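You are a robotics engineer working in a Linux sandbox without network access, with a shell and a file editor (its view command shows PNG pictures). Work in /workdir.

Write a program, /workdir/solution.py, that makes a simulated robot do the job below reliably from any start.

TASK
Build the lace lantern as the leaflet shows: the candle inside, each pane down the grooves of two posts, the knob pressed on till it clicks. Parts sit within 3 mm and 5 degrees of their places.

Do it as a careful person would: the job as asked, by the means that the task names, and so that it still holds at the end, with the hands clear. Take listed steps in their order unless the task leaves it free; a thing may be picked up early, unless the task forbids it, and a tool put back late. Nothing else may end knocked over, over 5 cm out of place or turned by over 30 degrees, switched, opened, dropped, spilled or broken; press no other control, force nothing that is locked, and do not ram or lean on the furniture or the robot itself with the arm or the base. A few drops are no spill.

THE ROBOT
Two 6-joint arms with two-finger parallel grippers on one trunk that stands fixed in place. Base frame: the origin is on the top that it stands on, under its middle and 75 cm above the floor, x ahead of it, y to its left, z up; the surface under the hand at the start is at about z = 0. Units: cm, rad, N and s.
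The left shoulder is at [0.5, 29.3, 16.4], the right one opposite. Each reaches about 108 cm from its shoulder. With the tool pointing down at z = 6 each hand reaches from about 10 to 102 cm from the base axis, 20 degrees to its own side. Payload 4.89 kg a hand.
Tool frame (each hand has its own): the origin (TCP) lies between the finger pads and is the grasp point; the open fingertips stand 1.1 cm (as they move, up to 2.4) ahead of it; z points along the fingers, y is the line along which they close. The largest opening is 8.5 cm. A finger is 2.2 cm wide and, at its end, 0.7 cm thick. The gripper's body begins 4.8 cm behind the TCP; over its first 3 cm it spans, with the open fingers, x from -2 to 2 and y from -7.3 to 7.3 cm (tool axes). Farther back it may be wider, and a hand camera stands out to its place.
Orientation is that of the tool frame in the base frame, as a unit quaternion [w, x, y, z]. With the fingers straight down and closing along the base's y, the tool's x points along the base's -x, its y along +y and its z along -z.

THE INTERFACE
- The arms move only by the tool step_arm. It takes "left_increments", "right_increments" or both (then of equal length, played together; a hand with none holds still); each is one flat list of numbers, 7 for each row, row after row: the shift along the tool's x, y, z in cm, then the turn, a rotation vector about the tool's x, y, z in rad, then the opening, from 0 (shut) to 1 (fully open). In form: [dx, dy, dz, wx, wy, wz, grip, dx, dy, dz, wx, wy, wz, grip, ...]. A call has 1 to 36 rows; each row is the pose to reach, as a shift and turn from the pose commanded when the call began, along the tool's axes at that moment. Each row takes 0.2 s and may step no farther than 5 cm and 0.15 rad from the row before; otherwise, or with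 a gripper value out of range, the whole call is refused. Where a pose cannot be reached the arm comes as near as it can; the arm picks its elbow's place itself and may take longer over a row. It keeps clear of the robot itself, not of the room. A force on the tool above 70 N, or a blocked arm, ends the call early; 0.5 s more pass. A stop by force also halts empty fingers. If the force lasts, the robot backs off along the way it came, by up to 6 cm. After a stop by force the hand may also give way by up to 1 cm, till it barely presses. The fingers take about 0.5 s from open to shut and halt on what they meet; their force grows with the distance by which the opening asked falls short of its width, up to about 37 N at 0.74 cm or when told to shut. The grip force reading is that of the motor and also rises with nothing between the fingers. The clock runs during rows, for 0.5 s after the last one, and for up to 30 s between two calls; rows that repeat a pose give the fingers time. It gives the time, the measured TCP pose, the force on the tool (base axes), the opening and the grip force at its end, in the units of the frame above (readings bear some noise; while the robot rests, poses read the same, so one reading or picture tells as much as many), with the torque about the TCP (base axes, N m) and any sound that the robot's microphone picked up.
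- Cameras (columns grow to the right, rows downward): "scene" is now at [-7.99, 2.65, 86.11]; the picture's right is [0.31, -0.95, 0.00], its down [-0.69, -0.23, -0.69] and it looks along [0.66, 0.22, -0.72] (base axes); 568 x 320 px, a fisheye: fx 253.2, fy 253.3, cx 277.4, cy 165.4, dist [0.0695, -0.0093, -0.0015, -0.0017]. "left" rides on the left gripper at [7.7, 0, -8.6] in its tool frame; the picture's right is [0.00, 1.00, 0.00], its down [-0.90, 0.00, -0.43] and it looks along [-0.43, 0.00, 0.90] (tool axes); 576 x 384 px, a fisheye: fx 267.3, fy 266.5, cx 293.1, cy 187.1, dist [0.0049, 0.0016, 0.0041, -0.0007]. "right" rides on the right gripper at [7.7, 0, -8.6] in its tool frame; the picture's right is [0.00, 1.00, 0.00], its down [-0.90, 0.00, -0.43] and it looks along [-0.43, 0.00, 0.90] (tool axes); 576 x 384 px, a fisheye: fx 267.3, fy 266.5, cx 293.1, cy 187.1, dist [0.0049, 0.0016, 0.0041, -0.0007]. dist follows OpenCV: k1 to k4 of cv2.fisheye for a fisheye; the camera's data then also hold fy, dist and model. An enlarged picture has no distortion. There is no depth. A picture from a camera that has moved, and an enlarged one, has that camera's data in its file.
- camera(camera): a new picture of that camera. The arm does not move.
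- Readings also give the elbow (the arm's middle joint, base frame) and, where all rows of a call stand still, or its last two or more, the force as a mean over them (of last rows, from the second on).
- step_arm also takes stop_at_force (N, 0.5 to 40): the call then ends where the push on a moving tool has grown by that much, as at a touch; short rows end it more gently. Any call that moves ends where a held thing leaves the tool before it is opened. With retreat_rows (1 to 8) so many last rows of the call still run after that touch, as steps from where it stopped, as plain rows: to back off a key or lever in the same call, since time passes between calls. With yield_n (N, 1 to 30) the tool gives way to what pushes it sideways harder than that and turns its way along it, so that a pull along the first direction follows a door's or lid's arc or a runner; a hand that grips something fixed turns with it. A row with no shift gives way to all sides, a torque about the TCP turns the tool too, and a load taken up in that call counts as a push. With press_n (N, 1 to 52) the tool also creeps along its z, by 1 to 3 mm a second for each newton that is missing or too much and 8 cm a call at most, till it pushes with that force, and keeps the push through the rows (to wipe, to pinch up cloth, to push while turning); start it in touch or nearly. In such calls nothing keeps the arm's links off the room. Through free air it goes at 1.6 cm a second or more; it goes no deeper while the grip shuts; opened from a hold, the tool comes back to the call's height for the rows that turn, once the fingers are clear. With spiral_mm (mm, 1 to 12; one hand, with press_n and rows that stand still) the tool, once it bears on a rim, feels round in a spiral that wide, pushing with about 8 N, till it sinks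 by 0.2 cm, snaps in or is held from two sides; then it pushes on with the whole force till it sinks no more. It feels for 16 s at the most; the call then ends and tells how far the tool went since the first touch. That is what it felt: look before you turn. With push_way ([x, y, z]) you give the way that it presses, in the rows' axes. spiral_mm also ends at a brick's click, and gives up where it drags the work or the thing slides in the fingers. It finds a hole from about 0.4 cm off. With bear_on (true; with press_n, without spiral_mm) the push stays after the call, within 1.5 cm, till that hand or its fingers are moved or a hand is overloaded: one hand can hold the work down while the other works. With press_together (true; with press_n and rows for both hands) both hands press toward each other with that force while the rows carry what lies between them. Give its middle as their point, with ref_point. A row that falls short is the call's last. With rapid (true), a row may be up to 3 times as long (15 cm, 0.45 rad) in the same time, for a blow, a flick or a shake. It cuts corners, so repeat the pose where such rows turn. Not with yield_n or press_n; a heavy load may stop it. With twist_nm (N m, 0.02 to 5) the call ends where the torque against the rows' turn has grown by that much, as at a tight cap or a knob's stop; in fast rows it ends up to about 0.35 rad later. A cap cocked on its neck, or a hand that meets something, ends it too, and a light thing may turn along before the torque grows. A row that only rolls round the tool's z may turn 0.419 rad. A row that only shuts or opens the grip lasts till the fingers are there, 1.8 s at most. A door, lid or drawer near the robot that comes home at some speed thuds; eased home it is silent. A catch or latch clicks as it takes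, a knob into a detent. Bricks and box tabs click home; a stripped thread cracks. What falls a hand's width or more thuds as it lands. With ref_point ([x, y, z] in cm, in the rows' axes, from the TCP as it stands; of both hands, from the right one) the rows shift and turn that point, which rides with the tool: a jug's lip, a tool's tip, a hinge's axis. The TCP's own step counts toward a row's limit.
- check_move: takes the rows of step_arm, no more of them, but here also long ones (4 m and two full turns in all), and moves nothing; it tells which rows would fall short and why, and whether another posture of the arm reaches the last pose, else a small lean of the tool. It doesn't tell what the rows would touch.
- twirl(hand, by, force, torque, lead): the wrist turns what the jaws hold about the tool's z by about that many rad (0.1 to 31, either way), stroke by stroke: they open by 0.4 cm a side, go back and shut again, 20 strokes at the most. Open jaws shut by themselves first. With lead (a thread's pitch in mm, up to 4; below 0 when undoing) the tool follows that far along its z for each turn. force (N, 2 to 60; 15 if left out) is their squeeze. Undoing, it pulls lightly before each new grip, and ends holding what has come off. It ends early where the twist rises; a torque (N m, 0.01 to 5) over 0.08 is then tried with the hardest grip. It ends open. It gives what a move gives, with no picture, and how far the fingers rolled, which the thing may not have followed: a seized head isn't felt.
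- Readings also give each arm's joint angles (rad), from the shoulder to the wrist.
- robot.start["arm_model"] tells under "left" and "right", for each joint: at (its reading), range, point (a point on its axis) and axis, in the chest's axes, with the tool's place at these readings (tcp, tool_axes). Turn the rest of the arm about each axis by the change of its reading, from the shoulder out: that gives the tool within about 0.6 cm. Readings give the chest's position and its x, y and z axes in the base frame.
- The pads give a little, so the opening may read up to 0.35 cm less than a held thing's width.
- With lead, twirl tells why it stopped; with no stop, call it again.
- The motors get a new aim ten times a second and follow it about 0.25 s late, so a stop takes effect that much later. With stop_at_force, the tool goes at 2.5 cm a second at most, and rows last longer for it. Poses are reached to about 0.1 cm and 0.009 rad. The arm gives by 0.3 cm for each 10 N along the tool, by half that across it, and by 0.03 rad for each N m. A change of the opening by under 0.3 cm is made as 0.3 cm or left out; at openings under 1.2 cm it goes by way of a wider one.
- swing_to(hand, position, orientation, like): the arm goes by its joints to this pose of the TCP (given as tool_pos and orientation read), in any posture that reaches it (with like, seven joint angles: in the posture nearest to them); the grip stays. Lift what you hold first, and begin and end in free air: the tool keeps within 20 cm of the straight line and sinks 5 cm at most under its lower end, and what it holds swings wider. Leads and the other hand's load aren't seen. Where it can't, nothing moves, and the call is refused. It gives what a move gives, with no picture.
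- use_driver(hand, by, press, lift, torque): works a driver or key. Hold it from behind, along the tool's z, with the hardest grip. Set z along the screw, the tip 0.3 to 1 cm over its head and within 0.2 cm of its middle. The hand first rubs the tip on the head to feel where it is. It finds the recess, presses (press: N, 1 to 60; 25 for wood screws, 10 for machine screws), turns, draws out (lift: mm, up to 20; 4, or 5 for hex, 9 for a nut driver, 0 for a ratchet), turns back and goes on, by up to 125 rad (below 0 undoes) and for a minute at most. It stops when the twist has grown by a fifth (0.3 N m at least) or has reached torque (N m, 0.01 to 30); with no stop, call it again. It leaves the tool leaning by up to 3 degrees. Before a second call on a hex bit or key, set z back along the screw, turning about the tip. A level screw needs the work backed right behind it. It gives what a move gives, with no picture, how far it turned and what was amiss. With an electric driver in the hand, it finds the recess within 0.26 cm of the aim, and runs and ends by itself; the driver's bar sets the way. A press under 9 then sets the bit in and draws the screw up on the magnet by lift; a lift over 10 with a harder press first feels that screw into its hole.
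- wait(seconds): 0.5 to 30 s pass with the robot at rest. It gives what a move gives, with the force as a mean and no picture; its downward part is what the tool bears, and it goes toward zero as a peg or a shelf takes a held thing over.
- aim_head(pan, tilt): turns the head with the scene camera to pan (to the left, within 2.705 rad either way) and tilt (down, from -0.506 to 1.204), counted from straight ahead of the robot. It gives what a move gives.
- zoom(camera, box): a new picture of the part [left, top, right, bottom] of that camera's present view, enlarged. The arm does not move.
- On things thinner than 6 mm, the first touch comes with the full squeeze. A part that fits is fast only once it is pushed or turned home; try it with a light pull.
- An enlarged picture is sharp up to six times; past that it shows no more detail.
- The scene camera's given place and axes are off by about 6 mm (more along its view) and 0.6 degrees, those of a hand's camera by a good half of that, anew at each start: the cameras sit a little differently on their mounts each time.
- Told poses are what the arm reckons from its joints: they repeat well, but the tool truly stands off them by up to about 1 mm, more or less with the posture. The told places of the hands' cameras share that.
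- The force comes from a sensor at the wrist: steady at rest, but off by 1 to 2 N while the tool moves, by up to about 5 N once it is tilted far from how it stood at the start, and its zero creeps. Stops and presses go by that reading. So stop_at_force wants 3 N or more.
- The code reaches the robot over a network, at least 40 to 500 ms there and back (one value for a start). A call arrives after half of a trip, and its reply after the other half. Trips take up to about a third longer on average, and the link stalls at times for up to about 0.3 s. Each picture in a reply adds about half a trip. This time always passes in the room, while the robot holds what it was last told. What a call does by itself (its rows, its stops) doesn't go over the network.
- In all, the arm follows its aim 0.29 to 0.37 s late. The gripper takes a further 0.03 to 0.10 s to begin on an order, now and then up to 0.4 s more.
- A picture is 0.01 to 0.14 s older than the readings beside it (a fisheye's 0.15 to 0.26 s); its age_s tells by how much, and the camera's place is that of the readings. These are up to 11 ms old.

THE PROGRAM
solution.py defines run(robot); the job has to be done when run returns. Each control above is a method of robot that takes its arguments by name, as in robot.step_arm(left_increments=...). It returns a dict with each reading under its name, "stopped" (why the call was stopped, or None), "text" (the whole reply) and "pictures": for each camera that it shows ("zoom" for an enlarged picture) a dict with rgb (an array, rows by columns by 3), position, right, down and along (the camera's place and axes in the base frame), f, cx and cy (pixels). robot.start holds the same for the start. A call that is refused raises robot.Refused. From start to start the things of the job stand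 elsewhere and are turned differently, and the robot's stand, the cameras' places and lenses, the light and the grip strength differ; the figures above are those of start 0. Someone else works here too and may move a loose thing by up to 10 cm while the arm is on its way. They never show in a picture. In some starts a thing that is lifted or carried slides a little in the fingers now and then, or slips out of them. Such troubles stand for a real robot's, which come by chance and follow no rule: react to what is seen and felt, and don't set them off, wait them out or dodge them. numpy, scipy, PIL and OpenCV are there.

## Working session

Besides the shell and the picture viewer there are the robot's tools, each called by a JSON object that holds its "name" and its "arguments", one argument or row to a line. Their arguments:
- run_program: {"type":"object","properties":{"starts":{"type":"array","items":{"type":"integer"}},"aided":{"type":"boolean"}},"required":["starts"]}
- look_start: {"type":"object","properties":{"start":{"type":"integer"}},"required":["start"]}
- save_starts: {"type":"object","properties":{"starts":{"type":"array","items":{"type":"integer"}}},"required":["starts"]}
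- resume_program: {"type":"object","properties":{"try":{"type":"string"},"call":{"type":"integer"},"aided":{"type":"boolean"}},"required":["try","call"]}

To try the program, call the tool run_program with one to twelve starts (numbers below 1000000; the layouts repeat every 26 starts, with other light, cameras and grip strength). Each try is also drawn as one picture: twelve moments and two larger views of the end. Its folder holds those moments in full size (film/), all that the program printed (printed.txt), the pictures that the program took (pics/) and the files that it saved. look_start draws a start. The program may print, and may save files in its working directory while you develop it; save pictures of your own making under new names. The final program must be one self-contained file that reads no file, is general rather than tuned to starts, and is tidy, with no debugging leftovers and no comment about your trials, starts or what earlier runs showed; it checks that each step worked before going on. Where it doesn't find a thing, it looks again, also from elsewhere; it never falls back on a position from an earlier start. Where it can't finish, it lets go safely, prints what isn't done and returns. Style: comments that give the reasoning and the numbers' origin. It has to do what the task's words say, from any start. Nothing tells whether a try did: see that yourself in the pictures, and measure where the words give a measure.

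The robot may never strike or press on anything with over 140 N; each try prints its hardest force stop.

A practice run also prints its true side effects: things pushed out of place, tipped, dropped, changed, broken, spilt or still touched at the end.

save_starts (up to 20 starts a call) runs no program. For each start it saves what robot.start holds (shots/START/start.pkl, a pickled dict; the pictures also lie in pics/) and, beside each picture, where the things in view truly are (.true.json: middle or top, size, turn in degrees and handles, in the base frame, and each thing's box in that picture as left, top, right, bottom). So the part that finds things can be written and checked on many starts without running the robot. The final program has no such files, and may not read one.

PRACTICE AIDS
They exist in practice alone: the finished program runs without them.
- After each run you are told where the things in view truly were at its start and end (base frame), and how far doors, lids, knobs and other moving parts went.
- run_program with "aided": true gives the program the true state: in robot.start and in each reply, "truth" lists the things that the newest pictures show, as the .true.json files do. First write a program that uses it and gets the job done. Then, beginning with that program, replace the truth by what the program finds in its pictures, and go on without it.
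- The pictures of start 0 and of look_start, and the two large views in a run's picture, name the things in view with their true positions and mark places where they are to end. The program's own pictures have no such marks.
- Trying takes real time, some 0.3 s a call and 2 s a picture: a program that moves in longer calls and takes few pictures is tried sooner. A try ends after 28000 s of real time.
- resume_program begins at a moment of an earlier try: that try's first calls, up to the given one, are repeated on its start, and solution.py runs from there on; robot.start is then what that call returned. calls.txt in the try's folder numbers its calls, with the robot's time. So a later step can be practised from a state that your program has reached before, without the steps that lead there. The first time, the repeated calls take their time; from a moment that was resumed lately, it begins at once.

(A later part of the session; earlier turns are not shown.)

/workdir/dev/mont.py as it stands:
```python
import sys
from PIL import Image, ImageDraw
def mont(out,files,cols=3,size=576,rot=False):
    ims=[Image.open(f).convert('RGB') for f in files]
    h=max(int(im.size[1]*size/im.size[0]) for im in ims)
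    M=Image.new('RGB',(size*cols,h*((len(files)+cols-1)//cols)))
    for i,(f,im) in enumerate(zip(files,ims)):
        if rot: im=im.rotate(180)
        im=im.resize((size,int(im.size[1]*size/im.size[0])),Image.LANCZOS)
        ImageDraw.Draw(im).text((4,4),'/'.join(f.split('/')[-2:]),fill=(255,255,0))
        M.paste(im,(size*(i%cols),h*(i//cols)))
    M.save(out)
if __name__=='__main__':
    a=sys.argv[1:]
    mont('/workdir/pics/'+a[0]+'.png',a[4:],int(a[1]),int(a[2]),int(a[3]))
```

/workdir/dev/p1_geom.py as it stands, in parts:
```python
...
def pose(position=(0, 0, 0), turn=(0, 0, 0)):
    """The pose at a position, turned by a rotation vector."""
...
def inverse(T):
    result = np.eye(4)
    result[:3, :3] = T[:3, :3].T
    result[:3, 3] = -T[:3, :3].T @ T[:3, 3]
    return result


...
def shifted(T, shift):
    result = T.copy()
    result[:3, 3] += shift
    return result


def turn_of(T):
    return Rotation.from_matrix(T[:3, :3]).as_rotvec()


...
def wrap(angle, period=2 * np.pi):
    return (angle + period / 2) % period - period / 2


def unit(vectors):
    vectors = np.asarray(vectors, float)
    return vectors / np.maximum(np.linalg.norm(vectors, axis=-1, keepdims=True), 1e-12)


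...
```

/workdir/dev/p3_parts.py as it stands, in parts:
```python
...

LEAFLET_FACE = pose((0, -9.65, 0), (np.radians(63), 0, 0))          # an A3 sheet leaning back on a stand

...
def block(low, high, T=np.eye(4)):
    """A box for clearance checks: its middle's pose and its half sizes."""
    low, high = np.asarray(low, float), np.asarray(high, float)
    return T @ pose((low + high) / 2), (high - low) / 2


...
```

View /workdir/start0/pics/000_scene.png

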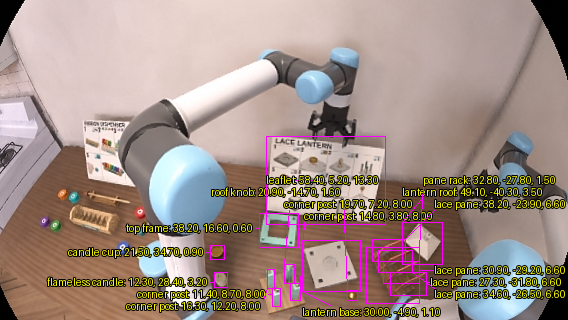

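```bash
cd /workdir; ls shots/0 shots/0/pics; cat shots/0/pics/000_scene.true.json | head -c 3500; echo; ls runs/007_start0 runs/005_start0 | tr '\n' ' '; python3 -c "
import pickle
d=pickle.load(open('shots/0/start.pkl','rb'))
for k,v in d.items():
    if k=='pictures':
        for c,p in v.items(): print(c,{a:(b if a!='rgb' else b.shape) for a,b in p.items()})
    elif k!='text': print(k,v)
"
```

```text
shots/0:
pics
start.pkl

shots/0/pics:
000_left.json
000_left.png
000_left.true.json
000_right.json
000_right.png
000_right.true.json
000_scene.json
000_scene.png
000_scene.true.json
{"time_s": 0.0, "things": [{"name": "lantern base", "centre": [30.0, -4.9, 1.1], "size": [15.0, 15.0, 2.2], "yaw": -59.0, "tilt": 0, "foot_top_z": [0.0, 2.2], "box": [302, 240, 360, 291]}, {"name": "candle cup", "centre": [21.5, 34.7, 0.9], "size": [4.8, 4.8, 1.7], "yaw": -117.0, "tilt": 0, "foot_top_z": [0.0, 1.7], "box": [210, 245, 224, 259]}, {"name": "flameless candle", "centre": [12.3, 28.4, 3.2], "size": [3.8, 3.8, 6.4], "yaw": 175.0, "tilt": 0, "foot_top_z": [0.0, 6.4], "box": [214, 272, 227, 287]}, {"name": "corner post", "centre": [11.4, 8.7, 8.0], "size": [1.8, 1.8, 14.7], "yaw": -55.0, "tilt": 0, "foot_top_z": [0.7, 15.3], "box": [272, 288, 280, 306]}, {"name": "lace pane", "centre": [27.3, -31.8, 6.6], "size": [9.5, 0.3, 11.9], "yaw": -54.0, "tilt": 0, "foot_top_z": [0.6, 12.5], "box": [390, 272, 426, 295]}, {"name": "corner post", "centre": [16.3, 12.2, 8.0], "size": [1.8, 1.8, 14.7], "yaw": 35.0, "tilt": 0, "foot_top_z": [0.7, 15.3], "box": [267, 269, 274, 288]}, {"name": "lace pane", "centre": [30.9, -29.2, 6.6], "size": [9.5, 0.3, 11.9], "yaw": -54.0, "tilt": 0, "foot_top_z": [0.6, 12.5], "box": [383, 261, 419, 283]}, {"name": "corner post", "centre": [14.8, 3.8, 8.0], "size":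 [1.8, 1.8, 14.7], "yaw": -55.0, "tilt": 0, "foot_top_z": [0.7, 15.3], "box": [290, 283, 300, 300]}, {"name": "lace pane", "centre": [34.6, -26.5, 6.6], "size": [9.5, 0.3, 11.9], "yaw": -54.0, "tilt": 0, "foot_top_z": [0.6, 12.5], "box": [378, 250, 412, 272]}, {"name": "corner post", "centre": [19.7, 7.2, 8.0], "size": [1.8, 1.8, 14.7], "yaw": -145.0, "tilt": 0, "foot_top_z": [0.7, 15.3], "box": [284, 264, 294, 283]}, {"name": "lace pane", "centre": [38.2, -23.9, 6.6], "size": [9.5, 0.3, 11.9], "yaw": -54.0, "tilt": 0, "foot_top_z": [0.6, 12.5], "box": [372, 239, 405, 261]}, {"name": "top frame", "centre": [38.2, 16.6, 0.6], "size": [13.0, 13.0, 1.2], "yaw": -79.0, "tilt": 0, "foot_top_z": [0.0, 1.2], "box": [259, 213, 298, 247]}, {"name": "lantern roof", "centre": [49.1, -40.3, 3.5], "size": [12.0, 12.0, 7.0], "yaw": -32.0, "tilt": 0, "foot_top_z": [0.0, 7.0], "box": [402, 222, 442, 264]}, {"name": "roof knob", "centre": [20.9, -14.7, 1.6], "size": [2.8, 2.8, 3.1], "yaw": -156.0, "tilt": 0, "foot_top_z": [0.0, 3.1], "box": [347, 290, 357, 300]}, {"name": "leaflet", "centre": [58.4, 5.2, 13.3], "size": [42.0, 19.3, 26.5], "yaw": -80.0, "tilt": 0, "foot_top_z": [0.0, 26.5], "box": [266, 136, 385, 224]}, {"name": "pane rack", "centre": [32.8, -27.8, 1.5], "size": [8.0, 18.0, 3.0], "yaw": -54.0, "tilt": 0, "foot_top_z": [0.0, 3.0], "box": [366, 247, 419, 303]}]}
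runs/005_start0: base.json base.png base_0.json base_0.png base_full.json base_full.png calls.txt candle.json candle.png candle_full.json candle_full.png cup.json cup.png cup_full.json cup_full.png film film.png frame.json frame.png frame_full.json frame_full.png knob.json knob.png knob_full.json knob_full.png knob_side.json knob_side.png knob_side_full.json knob_side_full.png leaf.json leaf.png leaf_0.json leaf_0.png leaf_1.json leaf_1.png leaf_2.json leaf_2.png leaf_3.json leaf_3.png leaf_4.json leaf_4.png leaf_full.json leaf_full.png panes_side.json panes_side.png panes_side_0.json panes_side_0.png panes_side_full.json panes_side_full.png panes_top.json panes_top.png panes_top_full.json panes_top_full.png pics posts_side.json posts_side.png posts_side_0.json posts_side_0.png posts_side_1.json posts_side_1.png posts_side_2.json posts_side_2.png posts_side_full.json posts_side_full.png posts_top.json posts_top.png posts_top_0.json posts_top_0.png posts_top_1.json posts_top_1.png posts_top_full.json posts_top_full.png printed.txt roof.json roof.png roof_0.json roof_0.png roof_full.json roof_full.png roof_side.json roof_side.png roof_side_0.json roof_side_0.png roof_side_full.json roof_side_full.png solution.py  runs/007_start0: base_16_-150.json base_16_-150.png base_16_-30.json base_16_-30.png base_16_-90.json base_16_-90.png base_16_30.json base_16_30.png base_16_90.json base_16_90.png base_32_-150.json base_32_-150.png base_32_-30.json base_32_-30.png base_32_-90.json base_32_-90.png base_32_30.json base_32_30.png base_32_90.json base_32_90.png base_native.json base_native.png base_t1.json base_t1.png base_t2.json base_t2.png base_wide.json base_wide.png calls.txt candle1.json candle1.png cup1.json cup1.png cup2.json cup2.png film film.png frame1.json frame1.png frame2.json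 frame2.png grip0.04.json grip0.04.png grip0.2.json grip0.2.png grip0.35.json grip0.35.png grip0.6.json grip0.6.png grip0.json grip0.png grip1.json grip1.png knob1.json knob1.png knob2.json knob2.png log.json panes1.json panes1.png panes2.json panes2.png pics posts0.json posts0.png posts1.json posts1.png posts2.json posts2.png posts3.json posts3.png posts4.json posts4.png printed.txt rbase_16_-30.json rbase_16_-30.png rbase_16_-90.json rbase_16_-90.png rbase_16_150.json rbase_16_150.png rbase_16_30.json rbase_16_30.png rbase_16_90.json rbase_16_90.png rbase_32_-30.json rbase_32_-30.png rbase_32_-90.json rbase_32_-90.png rbase_32_150.json rbase_32_150.png rbase_32_30.json rbase_32_30.png rbase_32_90.json rbase_32_90.png rroof1.json rroof1.png rroof2.json rroof2.png rroof3.json rroof3.png solution.py stopped None
clock 0.0
left_tool_pos [55.84, 5.93, 33.62]
left_orientation [0.0, -0.001, 1.0, 0.0]
left_contact_force [0.0, 0.0, 0.0]
left_moment [0.0, 0.0, 0.0]
left_width 8.52
left_gripper_force 0.1
left_joint angles [0.407, 0.258, 0.0, 1.304, 1.562, 1.571, 0.408]
left_elbow [15.69, 37.12, 57.49]
right_tool_pos [49.63, -46.49, 26.92]
right_orientation [0.0, 0.0, 1.0, 0.0]
right_contact_force [0.0, 0.0, 0.0]
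right_moment [0.0, 0.0, 0.0]
right_width 8.52
right_gripper_force 0.0
right_joint angles [-0.414, -0.161, 0.0, 1.916, 1.756, 1.571, -0.414]
right_elbow [0.09, -38.58, 58.39]
chest position [0.0, 0.02, 16.4]
chest axes [[1.0, 0.0004, 0.0], [-0.0004, 1.0, 0.0], [0.0, 0.0, 1.0]]
head pan, tilt [0.319, 0.806]
scene {'position': array([-7.99,  2.65, 86.11]), 'right': array([ 0.3147, -0.9492,  0.    ]), 'down': array([-0.685 , -0.2271, -0.6922]), 'along': array([ 0.657 ,  0.2178, -0.7217]), 'f': 253.2, 'cx': 277.4, 'cy': 165.4, 'fy': 253.3, 'dist': array([ 0.0695, -0.0093, -0.0015, -0.0017]), 'model': 'fisheye', 'age_s': 0.178, 'rgb': (320, 568, 3)}
right {'position': array([ 41.97, -46.45,  35.57]), 'right': array([0.    , 1.    , 0.0013]), 'down': array([ 9.024e-01, -7.000e-04,  4.309e-01]), 'along': array([ 0.4309,  0.0011, -0.9024]), 'f': 267.3, 'cx': 293.1, 'cy': 187.1, 'fy': 266.5, 'dist': array([ 0.0049,  0.0016,  0.0041, -0.0007]), 'model': 'fisheye', 'age_s': 0.201, 'rgb': (384, 576, 3)}
left {'position': array([48.04,  5.92, 42.28]), 'right': array([-7.e-04,  1.e+00,  4.e-04]), 'down': array([9.023e-01, 5.000e-04, 4.311e-01]), 'along': array([ 4.311e-01,  7.000e-04, -9.023e-01]), 'f': 267.3, 'cx': 293.1, 'cy': 187.1, 'fy': 266.5, 'dist': array([ 0.0049,  0.0016,  0.0041, -0.0007]), 'model': 'fisheye', 'age_s': 0.188, 'rgb': (384, 576, 3)}
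arm_model {'left': {'at': [0.40719, 0.25813, 0.0, 1.30428, 1.56259, 1.5701, 0.40841], 'range': [[-2.96706, 2.96706], [-1.65806, 1.95477], [0.0, 0.0], [0.03491, 2.86234], [-1.15192, 4.76475], [-2.96706, 2.96706], [-3.05433, 3.05433]], 'point': [[6.0, 42.0, 0.0], [0.53, 29.33, 0.0], [0.53, 29.33, 0.0], [15.69, 37.06, 41.09], [51.68, 21.53, 41.42], [46.65, 9.87, 41.42], [55.83, 5.9, 31.42]], 'axis': [[0.0, 0.0, -1.0], [0.3961, 0.9182, 0.0], [0.0, 0.0, 0.0], [0.3961, 0.9182, 0.0], [-0.3961, -0.9182, 0.0], [0.9182, -0.3961, 0.0001], [0.0002, 0.0008, 1.0]], 'slides': [False, False, False, False, False, False, False], 'tcp': [55.83, 5.89, 17.22], 'tool_axes': [[-1.0, -0.0012, 0.0002], [-0.0012, 1.0, -0.0008], [-0.0002, -0.0008, -1.0]]}, 'right': {'at': [-0.41347, -0.1597, 0.0, 1.91637, 1.7565, 1.5708, -0.41399], 'range': [[-2.96706, 2.96706], [-1.65806, 1.95477], [0.0, 0.0], [0.03491, 2.86234], [-1.15192, 4.76475], [-2.96706, 2.96706], [-3.05433, 3.05433]], 'point': [[6.0, -42.0, 0.0], [11.55, -29.36, 0.0], [11.55, -29.36, 0.0], [0.09, -38.64, 41.96], [35.37, -54.12, 34.72], [40.47, -42.5, 34.72], [49.63, -46.51, 24.72]], 'axis': [[0.0, 0.0, 1.0], [0.4019, 0.9157, 0.0], [0.0, 0.0, 0.0], [0.4019, 0.9157, 0.0], [-0.4019, -0.9157, 0.0], [-0.9157, 0.4019, 0.0002], [-0.0002, 0.0001, -1.0]], 'slides': [False, False, False, False, False, False, False], 'tcp': [49.63, -46.51, 10.51], 'tool_axes': [[-1.0, -0.0005, 0.0002], [-0.0005, 1.0, 0.0001], [-0.0002, 0.0001, -1.0]]}}
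```

```bash
cd /workdir; D=runs/007_start0; python3 dev/mont.py m1 4 440 0 $D/base_16_30.png $D/cup1.png $D/candle1.png $D/posts0.png $D/posts2.png $D/panes1.png $D/panes2.png $D/frame1.png $D/rroof1.png $D/knob1.png $D/grip0.2.png $D/grip1.png; python3 dev/mont.py m2 3 568 0 shots/{1,3,6,8,11,15,22,25,9}/pics/000_scene.png
```

```text
(no output)
```

View /workdir/pics/m1.png

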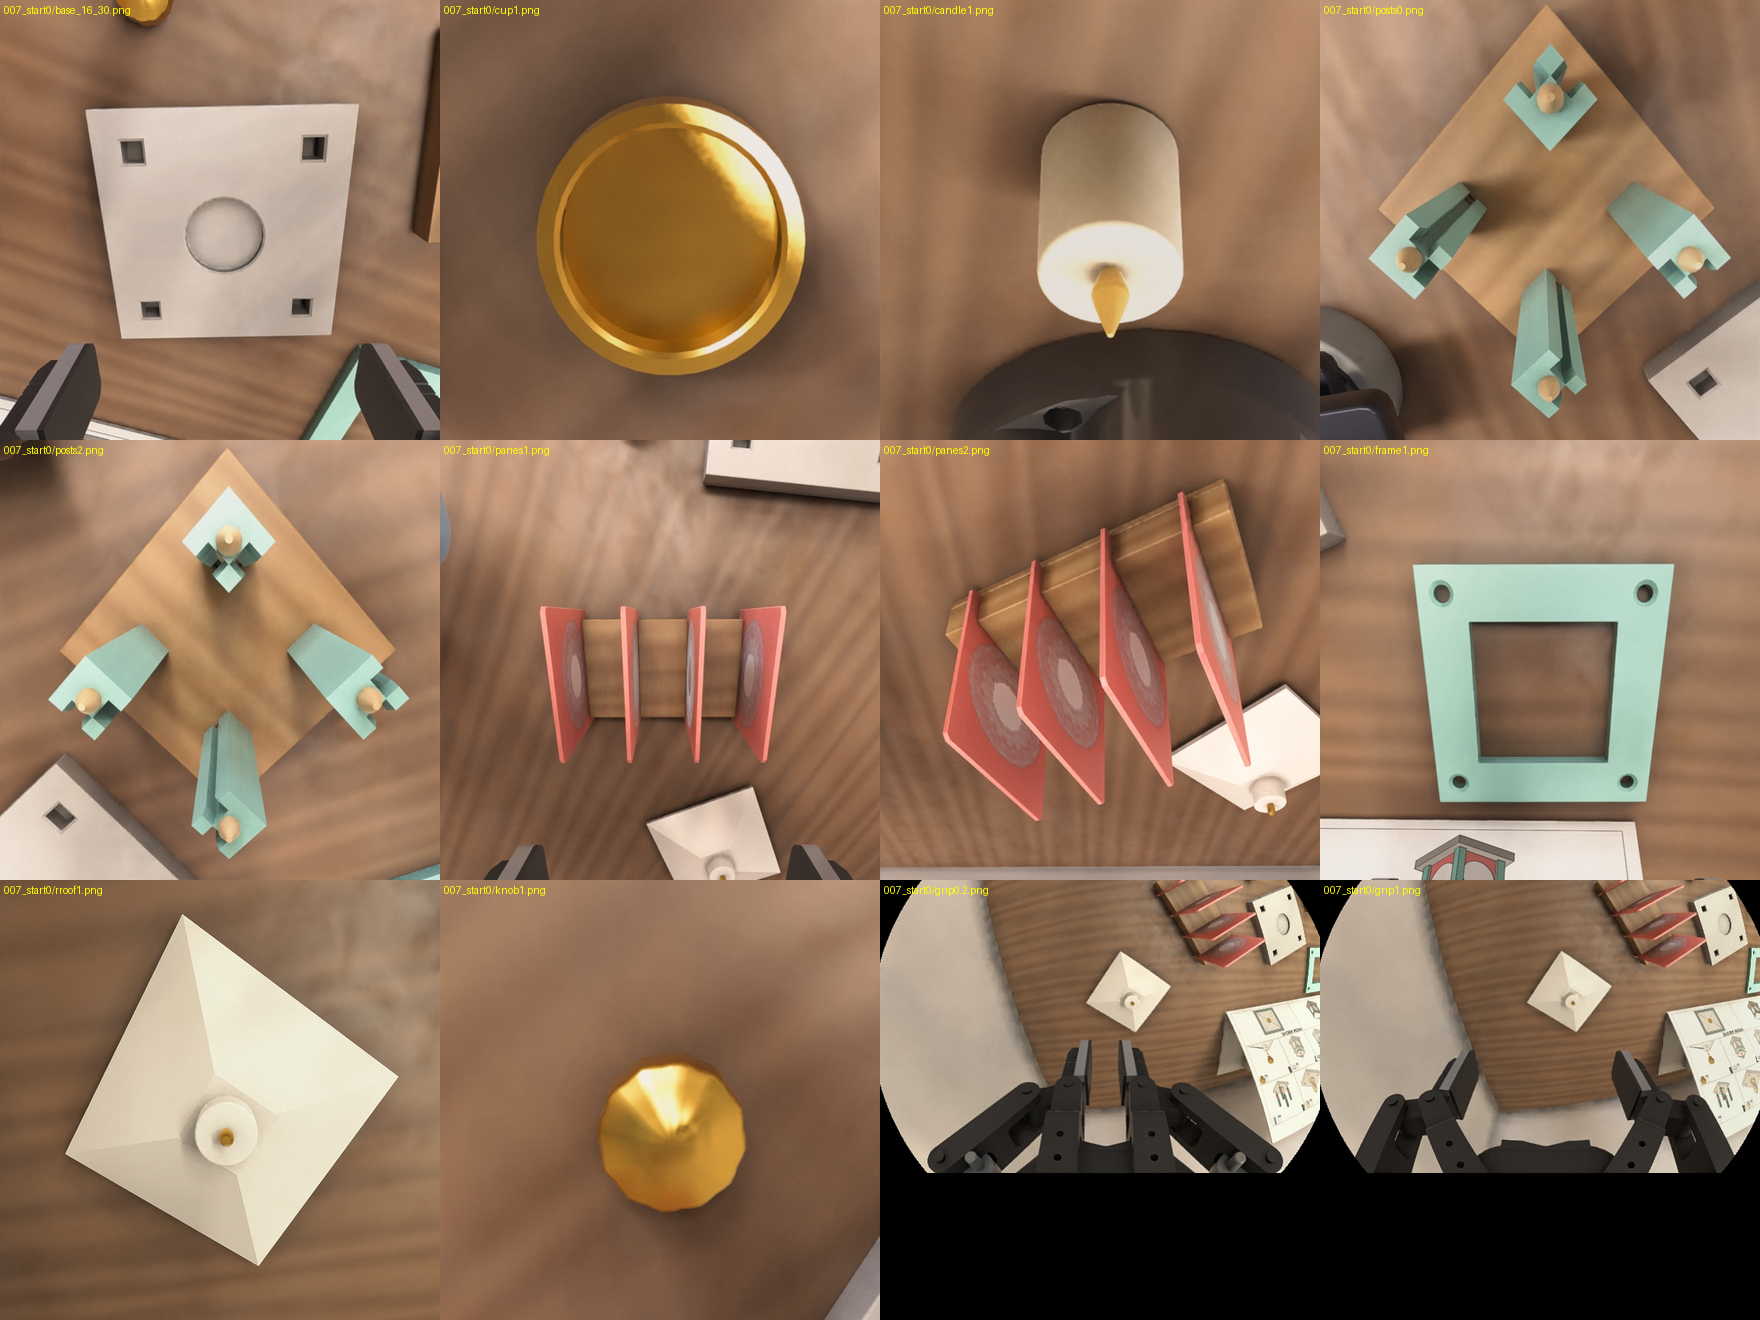

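View /workdir/pics/m2.png

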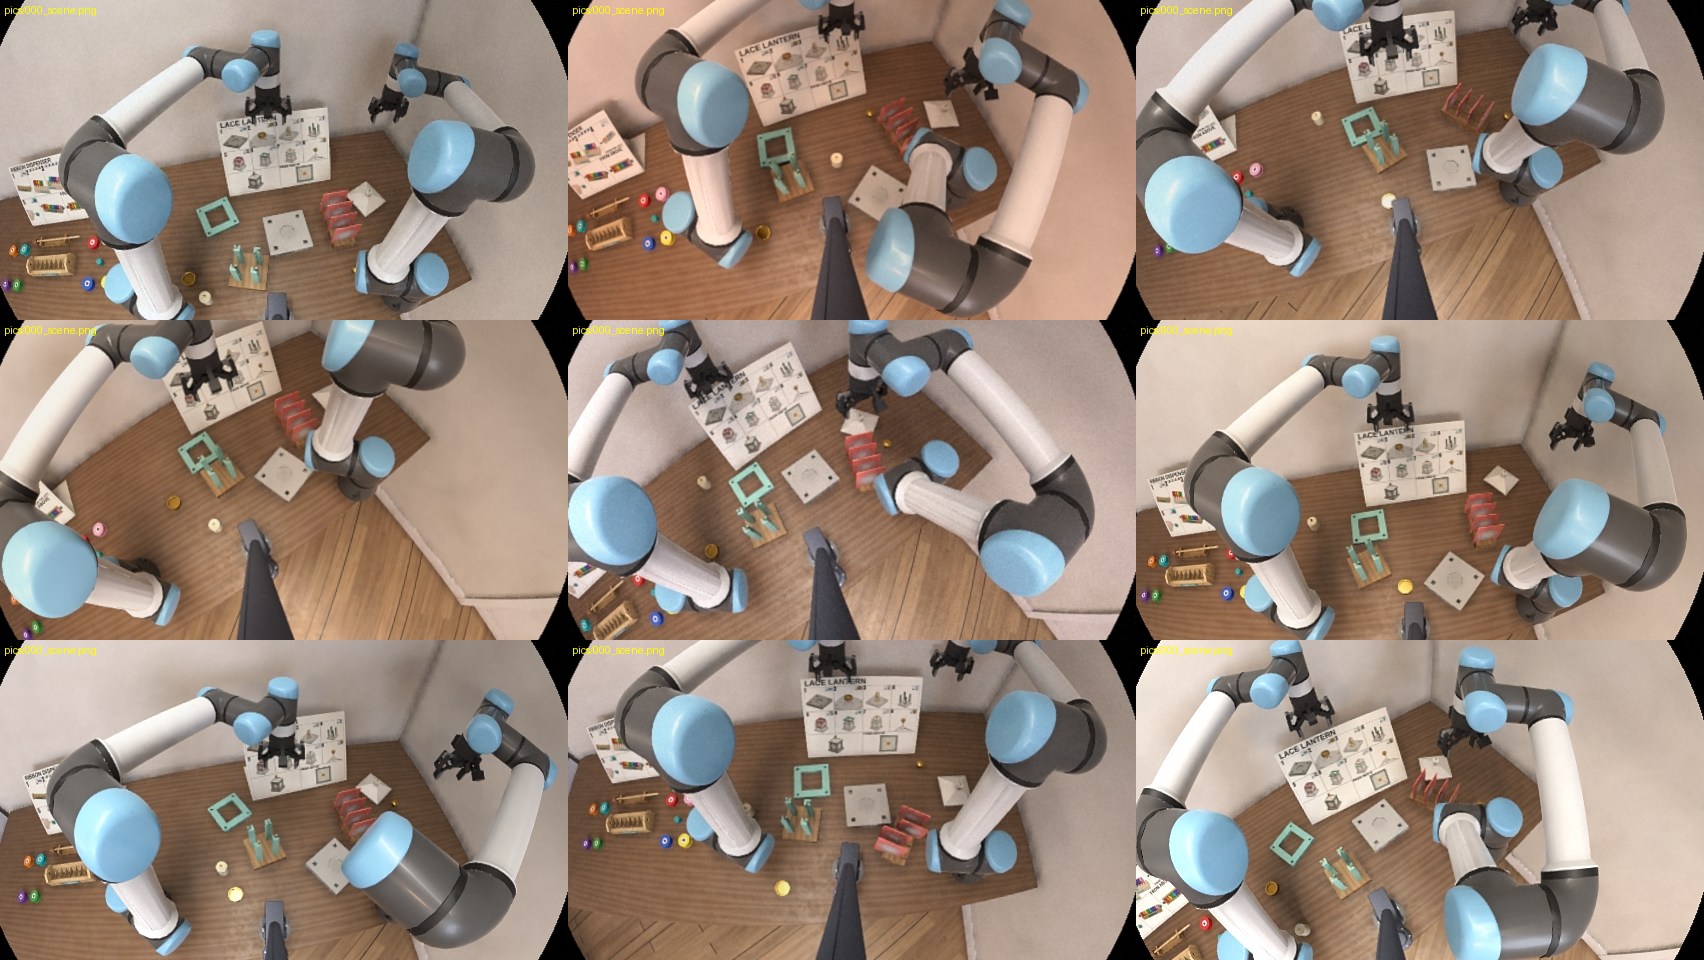

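```bash
cd /workdir/dev; cat > truth.py <<'EOF'
import json,glob,pickle,numpy as np
def things(s):
    out=[]
    for f in sorted(glob.glob(f'/workdir/shots/{s}/pics/*.true.json')):
        for t in json.load(open(f))['things']:
            if not any(t['name']==o['name'] and np.allclose(t['centre'],o['centre'],atol=.3) for o in out): out.append(t)
    return out
def start(s): return pickle.load(open(f'/workdir/shots/{s}/start.pkl','rb'))
if __name__=='__main__':
    import collections
    names=collections.Counter()
    for s in range(26):
        T=things(s); c=collections.Counter(t['name'] for t in T); names.update(c)
        miss=[n for n,k in (('lantern base',1),('candle cup',1),('flameless candle',1),('corner post',4),('lace pane',4),('top frame',1),('lantern roof',1),('roof knob',1),('leaflet',1),('pane rack',1)) if c[n]!=k]
        r=[t for t in T if t['name']=='pane rack']; off=[]
        if r:
            a=np.radians(r[0]['yaw']); R=np.array([[np.cos(a),np.sin(a)],[-np.sin(a),np.cos(a)]])
            off=sorted([tuple(np.round(R@(np.array(t['centre'][:2])-r[0]['centre'][:2]),1)[::-1].tolist()) for t in T if t['name']=='lace pane'])
        S=start(s)
        print(s,miss,off,S['left_joint angles'][0],S['right_joint angles'][0],S['left_joint angles'][4:6],S['right_joint angles'][4:6],S['arm_model']['left']['point'][0],S['chest position'])
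    print(names)
EOF
python3 truth.py
```

```text
0 [] [(-6.8, 0.0), (-2.4, 0.0), (2.2, 0.0), (6.7, 0.0)] 0.407 -0.414 [1.562, 1.571] [1.756, 1.571] [6.0, 42.0, 0.0] [0.0, 0.02, 16.4]
1 [] [(-6.7, 0.1), (-2.2, 0.1), (2.3, 0.1), (6.8, 0.1)] 0.476 -0.243 [1.606, 1.571] [1.763, 1.571] [6.0, 42.0, 0.0] [0.01, -0.0, 16.39]
2 [] [(-6.7, -0.1), (-2.2, -0.0), (2.3, -0.1), (6.7, -0.0)] 0.578 -0.838 [1.74, 1.571] [1.728, 1.573] [6.0, 42.0, 0.0] [-0.01, 0.02, 16.41]
3 [] [(-6.8, -0.0), (-2.3, -0.0), (2.2, -0.0), (6.7, -0.1)] 0.628 -0.632 [1.674, 1.571] [1.299, 1.571] [6.0, 42.0, 0.0] [0.01, -0.0, 16.41]
4 [] [(-6.8, 0.1), (-2.2, 0.1), (2.2, 0.0), (6.7, 0.0)] 0.276 -0.225 [1.667, 1.571] [1.669, 1.567] [6.0, 42.0, 0.0] [-0.0, 0.0, 16.39]
5 [] [(-6.8, 0.0), (-2.3, -0.0), (2.2, -0.0), (6.7, -0.1)] 0.703 -0.579 [1.583, 1.571] [1.724, 1.571] [6.0, 42.0, 0.0] [0.0, -0.02, 16.39]
6 ['pane rack'] [] 0.709 -0.504 [1.574, 1.571] [1.635, 1.571] [6.0, 42.0, 0.0] [0.0, 0.01, 16.39]
7 [] [(-6.8, -0.0), (-2.3, -0.0), (2.3, -0.0), (6.7, -0.1)] 0.326 -0.389 [1.616, 1.571] [1.794, 1.571] [6.0, 42.0, 0.0] [-0.0, 0.01, 16.39]
8 ['pane rack'] [] 0.749 -0.658 [1.625, 1.571] [1.691, 1.571] [6.0, 42.0, 0.0] [0.01, -0.01, 16.4]
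9 [] [(-6.7, -0.0), (-2.2, 0.0), (2.3, -0.1), (6.8, 0.0)] 0.541 -0.513 [1.564, 1.571] [1.335, 1.571] [6.0, 42.0, 0.0] [-0.01, 0.0, 16.41]
10 ['pane rack'] [] 0.438 -0.298 [1.789, 1.571] [1.698, 1.571] [6.0, 42.0, 0.0] [-0.0, -0.0, 16.39]
11 [] [(-6.6, -0.0), (-2.0, 0.0), (2.5, 0.1), (7.0, 0.2)] 0.358 0.059 [1.726, 1.571] [1.538, 1.573] [6.0, 42.0, 0.0] [0.0, 0.01, 16.41]
12 [] [(-6.7, 0.0), (-2.3, 0.0), (2.3, -0.0), (6.7, -0.0)] 0.735 -0.504 [1.573, 1.569] [1.665, 1.569] [6.0, 42.0, 0.0] [0.01, 0.0, 16.4]
13 [] [(-6.7, -0.0), (-2.3, -0.0), (2.3, 0.0), (6.8, -0.1)] 0.236 -0.229 [1.805, 1.571] [1.756, 1.573] [6.0, 42.0, 0.0] [-0.0, 0.01, 16.4]
14 [] [(-6.8, 0.1), (-2.3, 0.0), (2.2, 0.0), (6.7, -0.1)] 0.469 -0.635 [1.763, 1.571] [1.773, 1.571] [6.0, 42.0, 0.0] [-0.01, -0.01, 16.39]
15 [] [(-6.7, -0.1), (-2.3, -0.0), (2.2, -0.1), (6.7, 0.0)] 0.403 -0.543 [1.574, 1.571] [1.553, 1.571] [6.0, 42.0, 0.0] [0.01, -0.01, 16.38]
16 ['pane rack'] [] 0.253 -0.206 [1.773, 1.571] [1.682, 1.571] [6.0, 42.0, 0.0] [0.01, -0.01, 16.41]
17 [] [(-6.7, 0.1), (-2.2, 0.0), (2.3, 0.1), (6.8, 0.1)] 0.492 -0.555 [1.527, 1.571] [1.648, 1.571] [6.0, 42.0, 0.0] [-0.0, 0.01, 16.41]
18 ['pane rack'] [] 0.295 -0.442 [1.569, 1.571] [1.676, 1.571] [6.0, 42.0, 0.0] [-0.0, 0.01, 16.42]
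19 [] [(-6.8, 0.1), (-2.3, 0.0), (2.2, 0.1), (6.7, 0.0)] 0.466 -0.101 [1.744, 1.571] [1.534, 1.569] [6.0, 42.0, 0.0] [0.0, 0.0, 16.41]
20 [] [(-6.8, -0.0), (-2.2, -0.0), (2.3, -0.0), (6.7, -0.1)] 0.668 -0.597 [1.56, 1.571] [1.744, 1.571] [6.0, 42.0, 0.0] [0.01, 0.01, 16.39]
21 [] [(-6.7, 0.0), (-2.2, 0.0), (2.2, -0.0), (6.7, -0.0)] 0.239 -0.288 [1.663, 1.571] [1.723, 1.571] [6.0, 42.0, 0.0] [0.01, -0.01, 16.41]
22 ['pane rack'] [] 0.606 -0.826 [1.798, 1.571] [1.428, 1.573] [6.0, 42.0, 0.0] [-0.01, -0.0, 16.39]
23 ['flameless candle'] [(-6.8, 0.0), (-2.3, -0.0), (2.2, -0.0), (6.7, -0.1)] 0.295 -0.176 [1.761, 1.571] [1.607, 1.571] [6.0, 42.0, 0.0] [-0.01, -0.01, 16.39]
24 [] [(-6.8, -0.1), (-2.2, 0.0), (2.2, -0.0), (6.8, -0.0)] 0.398 -0.309 [1.627, 1.571] [1.719, 1.571] [6.0, 42.0, 0.0] [-0.02, 0.01, 16.4]
25 ['pane rack'] [] 0.333 0.007 [1.724, 1.571] [1.728, 1.571] [6.0, 42.0, 0.0] [-0.01, -0.0, 16.4]
Counter({'corner post': 104, 'lace pane': 104, 'lantern base': 26, 'candle cup': 26, 'top frame': 26, 'lantern roof': 26, 'roof knob': 26, 'leaflet': 26, 'flameless candle': 25, 'pane rack': 19, 'post board': 4})
```

```bash
cd /workdir/dev; python3 - <<'EOF'
s=open('p3_parts.py').read()
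s=s.replace("LEAFLET_FACE = pose((0, -9.65, 0), (np.radians(63), 0, 0))          # an A3 sheet leaning back on a stand","LEAFLET_FACE = pose((0, -9.8, 0.5), (np.radians(60), 0, 0))         # an A3 sheet leaning back on a stand")
s=s.replace("29.7","30.0")
open('p3_parts.py','w').write(s)
EOF
cat > p4_reach.py <<'EOF'


# --------------------------------------------------------------------------
# Reach and clearance. The controller doesn't keep the arms off the room, so
# every move is first tried on this model. Lengths follow the robot's arm_model.
# --------------------------------------------------------------------------

UPPER_ARM, FOREARM, WRIST, HAND = 42.5, 39.2, 10.0, 24.2
SHOULDER_IN, ELBOW_IN, WRIST_IN = 13.8, 0.7, 13.4       # sideways offsets, toward the trunk
SHOULDER_SWEEP = 21.8                                   # the shoulder's cap circles this far out
# The joints' ranges less a reserve, and short of the stretched elbow and the folded wrist.
JOINT_LOW = np.array([-2.9, -1.6, 0.3, -1.1, 0.35, -2.95])
JOINT_HIGH = np.array([2.9, 1.9, 2.8, 4.7, 2.79, 2.95])
LINK_RADII = np.array([6.0, 5.5, 6.0, 4.3, 4.3, 4.3, 4.3])
LINK_SPHERES = (4, 8, 4, 9, 4, 3, 5)
FULL_OPENING = 8.52
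LINK_MARGIN = 1.2       # covers the links' estimated thickness and a first sighting's error
TRAVEL_MARGIN = 2.0     # the hand lags its aim at speed and cuts corners by about 1 cm


def fingertip(width):
    """How far the tips stand ahead of the TCP: they swing on links 5.7 cm long."""
    return 2.4 - 5.7 * (1 - np.sqrt(1 - (width / 11.4 - 0.1) ** 2))


def hand_spheres(width):
    """Rows of x, y, z, radius in the tool frame: pads, finger links and the camera."""
    tip, half = fingertip(width), width / 2
    spheres = [(7.7, 0, -10.0, 2.8), (4.5, 0, -12.0, 2.8)]
    for side in (-1, 1):
        spheres += [(x, side * (half + radius), tip - back, radius)
                    for x in (-0.65, 0.65) for back, radius in ((0.45, 0.45), (1.7, 0.5), (3.0, 0.65))]
        spheres += [(0, side * (half + 1.6), tip - 5.2, 1.7), (0, side * (4.2 + 0.15 * width), -7.0, 2.1)]
    return np.array(spheres)


class Boxes:
    """Obstacles: boxes, each with a pose, half sizes and a rounding radius."""

    def __init__(self, blocks):
        self.axes = np.hstack([b[0][:3, :3] for b in blocks]).astype(np.float32)
        self.middles = np.concatenate([b[0][:3, 3] @ b[0][:3, :3] for b in blocks]).astype(np.float32)
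        self.halves = np.concatenate([b[1] for b in blocks]).astype(np.float32)
        self.roundings = np.array([b[2] if len(b) > 2 else 0 for b in blocks], np.float32)

    def distances(self, points):
        outside = np.abs(points.reshape(-1, 3).astype(np.float32) @ self.axes - self.middles) - self.halves
        outside = np.maximum(outside, 0) ** 2
        distances = np.sqrt(outside[:, 0::3] + outside[:, 1::3] + outside[:, 2::3]) - self.roundings
        return distances.reshape(points.shape[:-1] + (-1,))


def rod(start, end, radius):
    along = unit(end - start)
    across = unit(np.cross(along, np.eye(3)[np.abs(along).argmin()]))
    T = pose((start + end) / 2)
    T[:3, :3] = np.column_stack([across, np.cross(along, across), along])
    return T, np.array([0, 0, np.linalg.norm(end - start) / 2]), radius


def between(T0, T1, count):
    """Poses on the straight way from one pose to another, both included."""
    turn, shift = turn_of(inverse(T0) @ T1), T1[:3, 3] - T0[:3, 3]
    return np.array([shifted(T0 @ pose(turn=share * turn), share * shift) for share in np.linspace(0, 1, count)])


class Linkage:
    """One arm's six joints, in the posture that it starts in: elbow up, hand below the wrist."""

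    def __init__(self, side, root):
        self.side, self.root = side, np.asarray(root, float)
        self.foot = rod(self.root * (1, 1, 0), self.root, 7.0)

    def plane(self, heading):
        cos, sin = np.cos(heading), np.sin(heading)
        return np.stack([cos, sin, 0 * cos], -1), self.side * np.stack([-sin, cos, 0 * cos], -1)

    def joints(self, poses):
        """Joint rows for tool poses, or None if one is out of reach."""
        poses = np.reshape(poses, (-1, 4, 4))
        x, z = poses[:, :3, 0], poses[:, :3, 2]
        wrist = poses[:, :3, 3] - HAND * z - self.root
        radius = np.hypot(wrist[:, 0], wrist[:, 1])
        if radius.min() < WRIST_IN + 3:
            return None
        heading = np.arctan2(wrist[:, 1], wrist[:, 0]) - self.side * np.arcsin(WRIST_IN / radius)
        ahead, inward = self.plane(heading)
        link = unit(self.side * np.cross(z, inward))
        out, up = np.sum((wrist - WRIST * link) * ahead, 1), wrist[:, 2] - WRIST * link[:, 2]
        elbow = np.arccos(np.clip((out ** 2 + up ** 2 - UPPER_ARM ** 2 - FOREARM ** 2) / (2 * UPPER_ARM * FOREARM), -1, 1))
        lean = np.arctan2(out, up) - np.arctan2(FOREARM * np.sin(elbow), UPPER_ARM + FOREARM * np.cos(elbow))
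        dip = np.arctan2(-link[:, 2], np.sum(link * ahead, 1))
        roll = self.side * np.arctan2(np.sum(np.cross(x, link) * z, 1), -np.sum(link * x, 1))
        q = np.column_stack([wrap(self.side * heading), lean, elbow, lean + elbow - dip,
                             np.arccos(np.clip(np.sum(z * inward, 1), -1, 1)), roll])
        reached = np.all((q >= JOINT_LOW) & (q <= JOINT_HIGH)) and np.abs(np.diff(q, axis=0)).max(initial=0) < 1.5
        return q if reached else None

    def chain(self, q):
        """Tool poses for joint rows, and the two ends of each link."""
        turn, lean, elbow, pitch, swivel, roll = np.reshape(q, (-1, 6)).T[:, :, None]
        ahead, inward = self.plane(self.side * turn[:, 0])
        knee = self.root + UPPER_ARM * (np.sin(lean) * ahead + np.cos(lean) * UP)
        cuff = knee + FOREARM * (np.sin(lean + elbow) * ahead + np.cos(lean + elbow) * UP)
        dip = lean + elbow - pitch
        link = np.cos(dip) * ahead - np.sin(dip) * UP
        z = np.cos(swivel) * inward - np.sin(swivel) * (np.sin(dip) * ahead + np.cos(dip) * UP)
        x = -np.cos(roll) * link - self.side * np.sin(roll) * np.cross(z, link)
        wrist = cuff + WRIST_IN * inward + WRIST * link
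        poses = np.tile(np.eye(4), (len(z), 1, 1))
        poses[:, :3] = np.stack([x, np.cross(z, x), z, wrist + HAND * z], -1)
        cap = (SHOULDER_SWEEP - LINK_RADII[0]) * inward
        links = [(self.root + 0 * cap, self.root + cap), (self.root + SHOULDER_IN * inward, knee + SHOULDER_IN * inward),
                 (knee + cap, knee), (knee + ELBOW_IN * inward, cuff + ELBOW_IN * inward),
                 (cuff - inward, cuff + WRIST_IN * inward), (wrist - (WRIST + 1.5) * link, wrist),
                 (wrist - 2 * z, wrist + (HAND - 10) * z)]
        return poses, np.array(links)

    def spheres(self, q, hand):
        """Middles (for each joint row) and radii of the spheres that fill the links and `hand`."""
        poses, links = self.chain(q)
        middles = [start[:, None] + np.linspace(0, 1, count)[:, None] * (end - start)[:, None]
                   for (start, end), count in zip(links, LINK_SPHERES)]
        middles.append(hand[:, :3] @ poses[:, :3, :3].transpose(0, 2, 1) + poses[:, None, :3, 3])
        return np.concatenate(middles, 1), np.r_[np.repeat(LINK_RADII, LINK_SPHERES), hand[:, 3]]

    def blocks(self, q):
        """The arm as an obstacle."""
        (T,), links = self.chain(q)
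        return ([rod(start[0], end[0], radius) for (start, end), radius in zip(links, LINK_RADII)] +
                [block((-2, -7.3, -8), (2, 7.3, 2.4), T), block((0, -2.8, -14), (10.5, 2.8, -7), T)])


class Clearance:
    """How an arm fits among obstacles, with its hand opened to `width` and points `load` in it."""

    def __init__(self, linkage, blocks, width, margin, load=np.zeros((0, 3))):
        self.linkage, self.boxes = linkage, Boxes(blocks)
        self.hand = np.vstack([hand_spheres(width), np.c_[load, np.zeros(len(load))]])
        self.wanted = np.r_[np.full(sum(LINK_SPHERES) + 2, max(LINK_MARGIN, margin - 0.5)),
                            np.full(len(self.hand) - 2, margin)]
        self.foot = Boxes([linkage.foot])

    def spare(self, q):
        """For each joint row, the room beyond the margin between each sphere and each obstacle."""
        middles, radii = self.linkage.spheres(q, self.hand)
        room = self.boxes.distances(middles) - (radii + self.wanted)[:, None]
        # From the last link on, the arm can also meet its own foot, shoulder and upper arm.
        inner, outer = sum(LINK_SPHERES[:2]), sum(LINK_SPHERES[:-1])
        needed = radii[outer:] + 0.5
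        own = np.linalg.norm(middles[:, outer:, None] - middles[:, None, :inner], axis=3) - radii[:inner]
        own = np.concatenate([own, self.foot.distances(middles[:, outer:])], 2).min(2) - needed
        return np.hstack([room.reshape(len(room), -1), own])

    def least(self, poses):
        q = self.linkage.joints(poses)
        return -np.inf if q is None else self.spare(q).min()

    def route(self, start, goal, detours=60):
        """Legs of joint rows from one posture to another, or None.

        Where either end is closer to a thing than the margin, the way may be just as close to it."""
        allowed = np.minimum(self.spare(np.array([start, goal])).min(0), 0) - 0.1

        def clear(leg):
            return leg is not None and np.all(self.spare(leg) >= allowed)

        def swing(q0, q1):
            return np.linspace(q0, q1, 2 + int(np.abs(q1 - q0) @ (25, 20, 15, 8, 8, 4)))

        def rise(q, height):
            (T,), _ = self.linkage.chain(q)
            climb = height - T[2, 3]
            return q[None] if climb < 0.5 else self.linkage.joints(between(T, shifted(T, climb * UP), 2 + int(climb / 2)))

        ends = []
        for height in (0, 14, 20, 26, 31, 36, 42, 48):
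            first, last = rise(start, height), rise(goal, height)
            if clear(first) and clear(last):
                ends.append((first, last))
                if clear(swing(first[-1], last[-1])):
                    return [first, swing(first[-1], last[-1]), last[::-1]]
        chance = np.random.default_rng(0)
        for attempt in range(detours if ends else 0):
            first, last = ends[chance.integers(len(ends))]
            # A stop somewhere between the ends, with the hand drawn in or raised.
            via = first[-1] + chance.uniform(-0.2, 1.2, 6) * (last[-1] - first[-1])
            bend = chance.uniform(-0.6, 0.3), chance.uniform(-0.5, 0.5)
            via = np.clip(via + (0, bend[0], bend[1], sum(bend), 0, 0), JOINT_LOW, JOINT_HIGH)
            if clear(via[None]) and clear(swing(first[-1], via)) and clear(swing(via, last[-1])):
                return [first, swing(first[-1], via), swing(via, last[-1]), last[::-1]]
        return None
EOF
cat > t_kin.py <<'EOF'
exec(''.join(open(f'/workdir/dev/{p}.py').read() for p in ('p1_geom','p2_view','p3_parts','p4_reach')))
from truth import *
import time
for s in range(0,26,5):
    S=start(s)
    for n,sd in (('left',-1),('right',1)):
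        L=Linkage(sd,(6,-42*sd,16.4)); q=np.delete(S[n+'_joint angles'],2)
        w=S[n+'_orientation']; T=pose(S[n+'_tool_pos'],Rotation.from_quat(w[1:]+w[:1]).as_rotvec())
        (F,),_=L.chain(q); print(np.round(F[:3,3]-T[:3,3],2),np.round(turn_of(inverse(F)@T),3),np.round(L.joints(T)[0]-q,3))
r=np.random.default_rng(0)
for sd in (1,-1):
    L=Linkage(sd,(6,-42*sd,16.4)); q=np.array([.3,.2,1.7,1.9,1.57,0])+r.uniform(-.5,.5,(5,6))*(1,1,1,1,1,5)
    P,_=L.chain(q); print([np.abs(L.joints(p)-x).max().round(6) for p,x in zip(P,q)])
    # against the arm model
    m=start(0)['arm_model']['right' if sd>0 else 'left']
    for x,p in zip(q,P):
        A=np.eye(4)
        for pt,ax,at,v in zip(m['point'],m['axis'],m['at'],np.insert(x,2,0)):
            A=A@pose(pt)@pose(turn=np.array(ax)*(v-at))@pose(-np.array(pt))
        T0=pose(m['tcp']); T0[:3,:3]=np.array(m['tool_axes']).T
        T=pose((0,0,16.4))@A@T0; print(np.round(T[:3,3]-p[:3,3],2),np.round(turn_of(inverse(p)@T),3))
EOF
python3 t_kin.py
```

```text
[-0.    0.    0.02] [ 0.     0.    -0.001] [-0.     0.     0.     0.    -0.     0.001]
[-0.02 -0.04  0.06] [-0.001  0.001 -0.   ] [ 0.001  0.001  0.     0.001 -0.     0.001]
[-0.02 -0.    0.01] [ 0.     0.    -0.002] [-0.     0.     0.     0.    -0.     0.002]
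[-0.04 -0.04  0.04] [-0.    -0.    -0.002] [ 0.001  0.001  0.     0.001 -0.    -0.001]
[ 0.02  0.04 -0.04] [ 0.001 -0.002 -0.   ] [ 0.001 -0.001  0.001  0.002 -0.     0.001]
[-0.02  0.01  0.01] [-0. -0.  0.] [-0.     0.001 -0.     0.    -0.    -0.   ]
[ 0.01  0.01 -0.02] [0. 0. 0.] [ 0. -0. -0. -0. -0.  0.]
[-0.07 -0.04 -0.07] [ 0.001 -0.002  0.   ] [ 0.002  0.    -0.001  0.001 -0.     0.002]
[ 0.05  0.04 -0.04] [ 0.001 -0.001 -0.   ] [ 0.001 -0.001 -0.     0.    -0.     0.001]
[-0.   -0.04  0.02] [-0. -0.  0.] [ 0.001 -0.     0.001  0.001 -0.     0.001]
[-0.01  0.04  0.07] [ 0.  0. -0.] [ 0.001  0.001  0.001  0.002 -0.     0.001]
[-0.01  0.01  0.02] [-0.  0.  0.] [-0.  0.  0.  0. -0. -0.]
[np.float64(0.0), np.float64(0.0), np.float64(0.0), np.float64(0.0), np.float64(0.0)]
[-0.   -0.01 -0.  ] [ 0. -0.  0.]
[ 0.   -0.   -0.01] [-0. -0.  0.]
[ 0.   -0.   -0.01] [0. 0. 0.]
[ 0.   -0.01 -0.  ] [0. 0. 0.]
[ 0.01 -0.   -0.  ] [0. 0. 0.]
[np.float64(0.0), np.float64(0.0), np.float64(0.0), np.float64(0.0), np.float64(0.0)]
[ 0.   -0.01  0.  ] [ 0. -0.  0.]
[ 0.   -0.01 -0.01] [ 0. -0. -0.]
[ 0.   -0.01  0.  ] [ 0.  0. -0.]
[ 0.   -0.01 -0.  ] [-0. -0.  0.]
[-0.   -0.01  0.  ] [-0. -0. -0.]
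```

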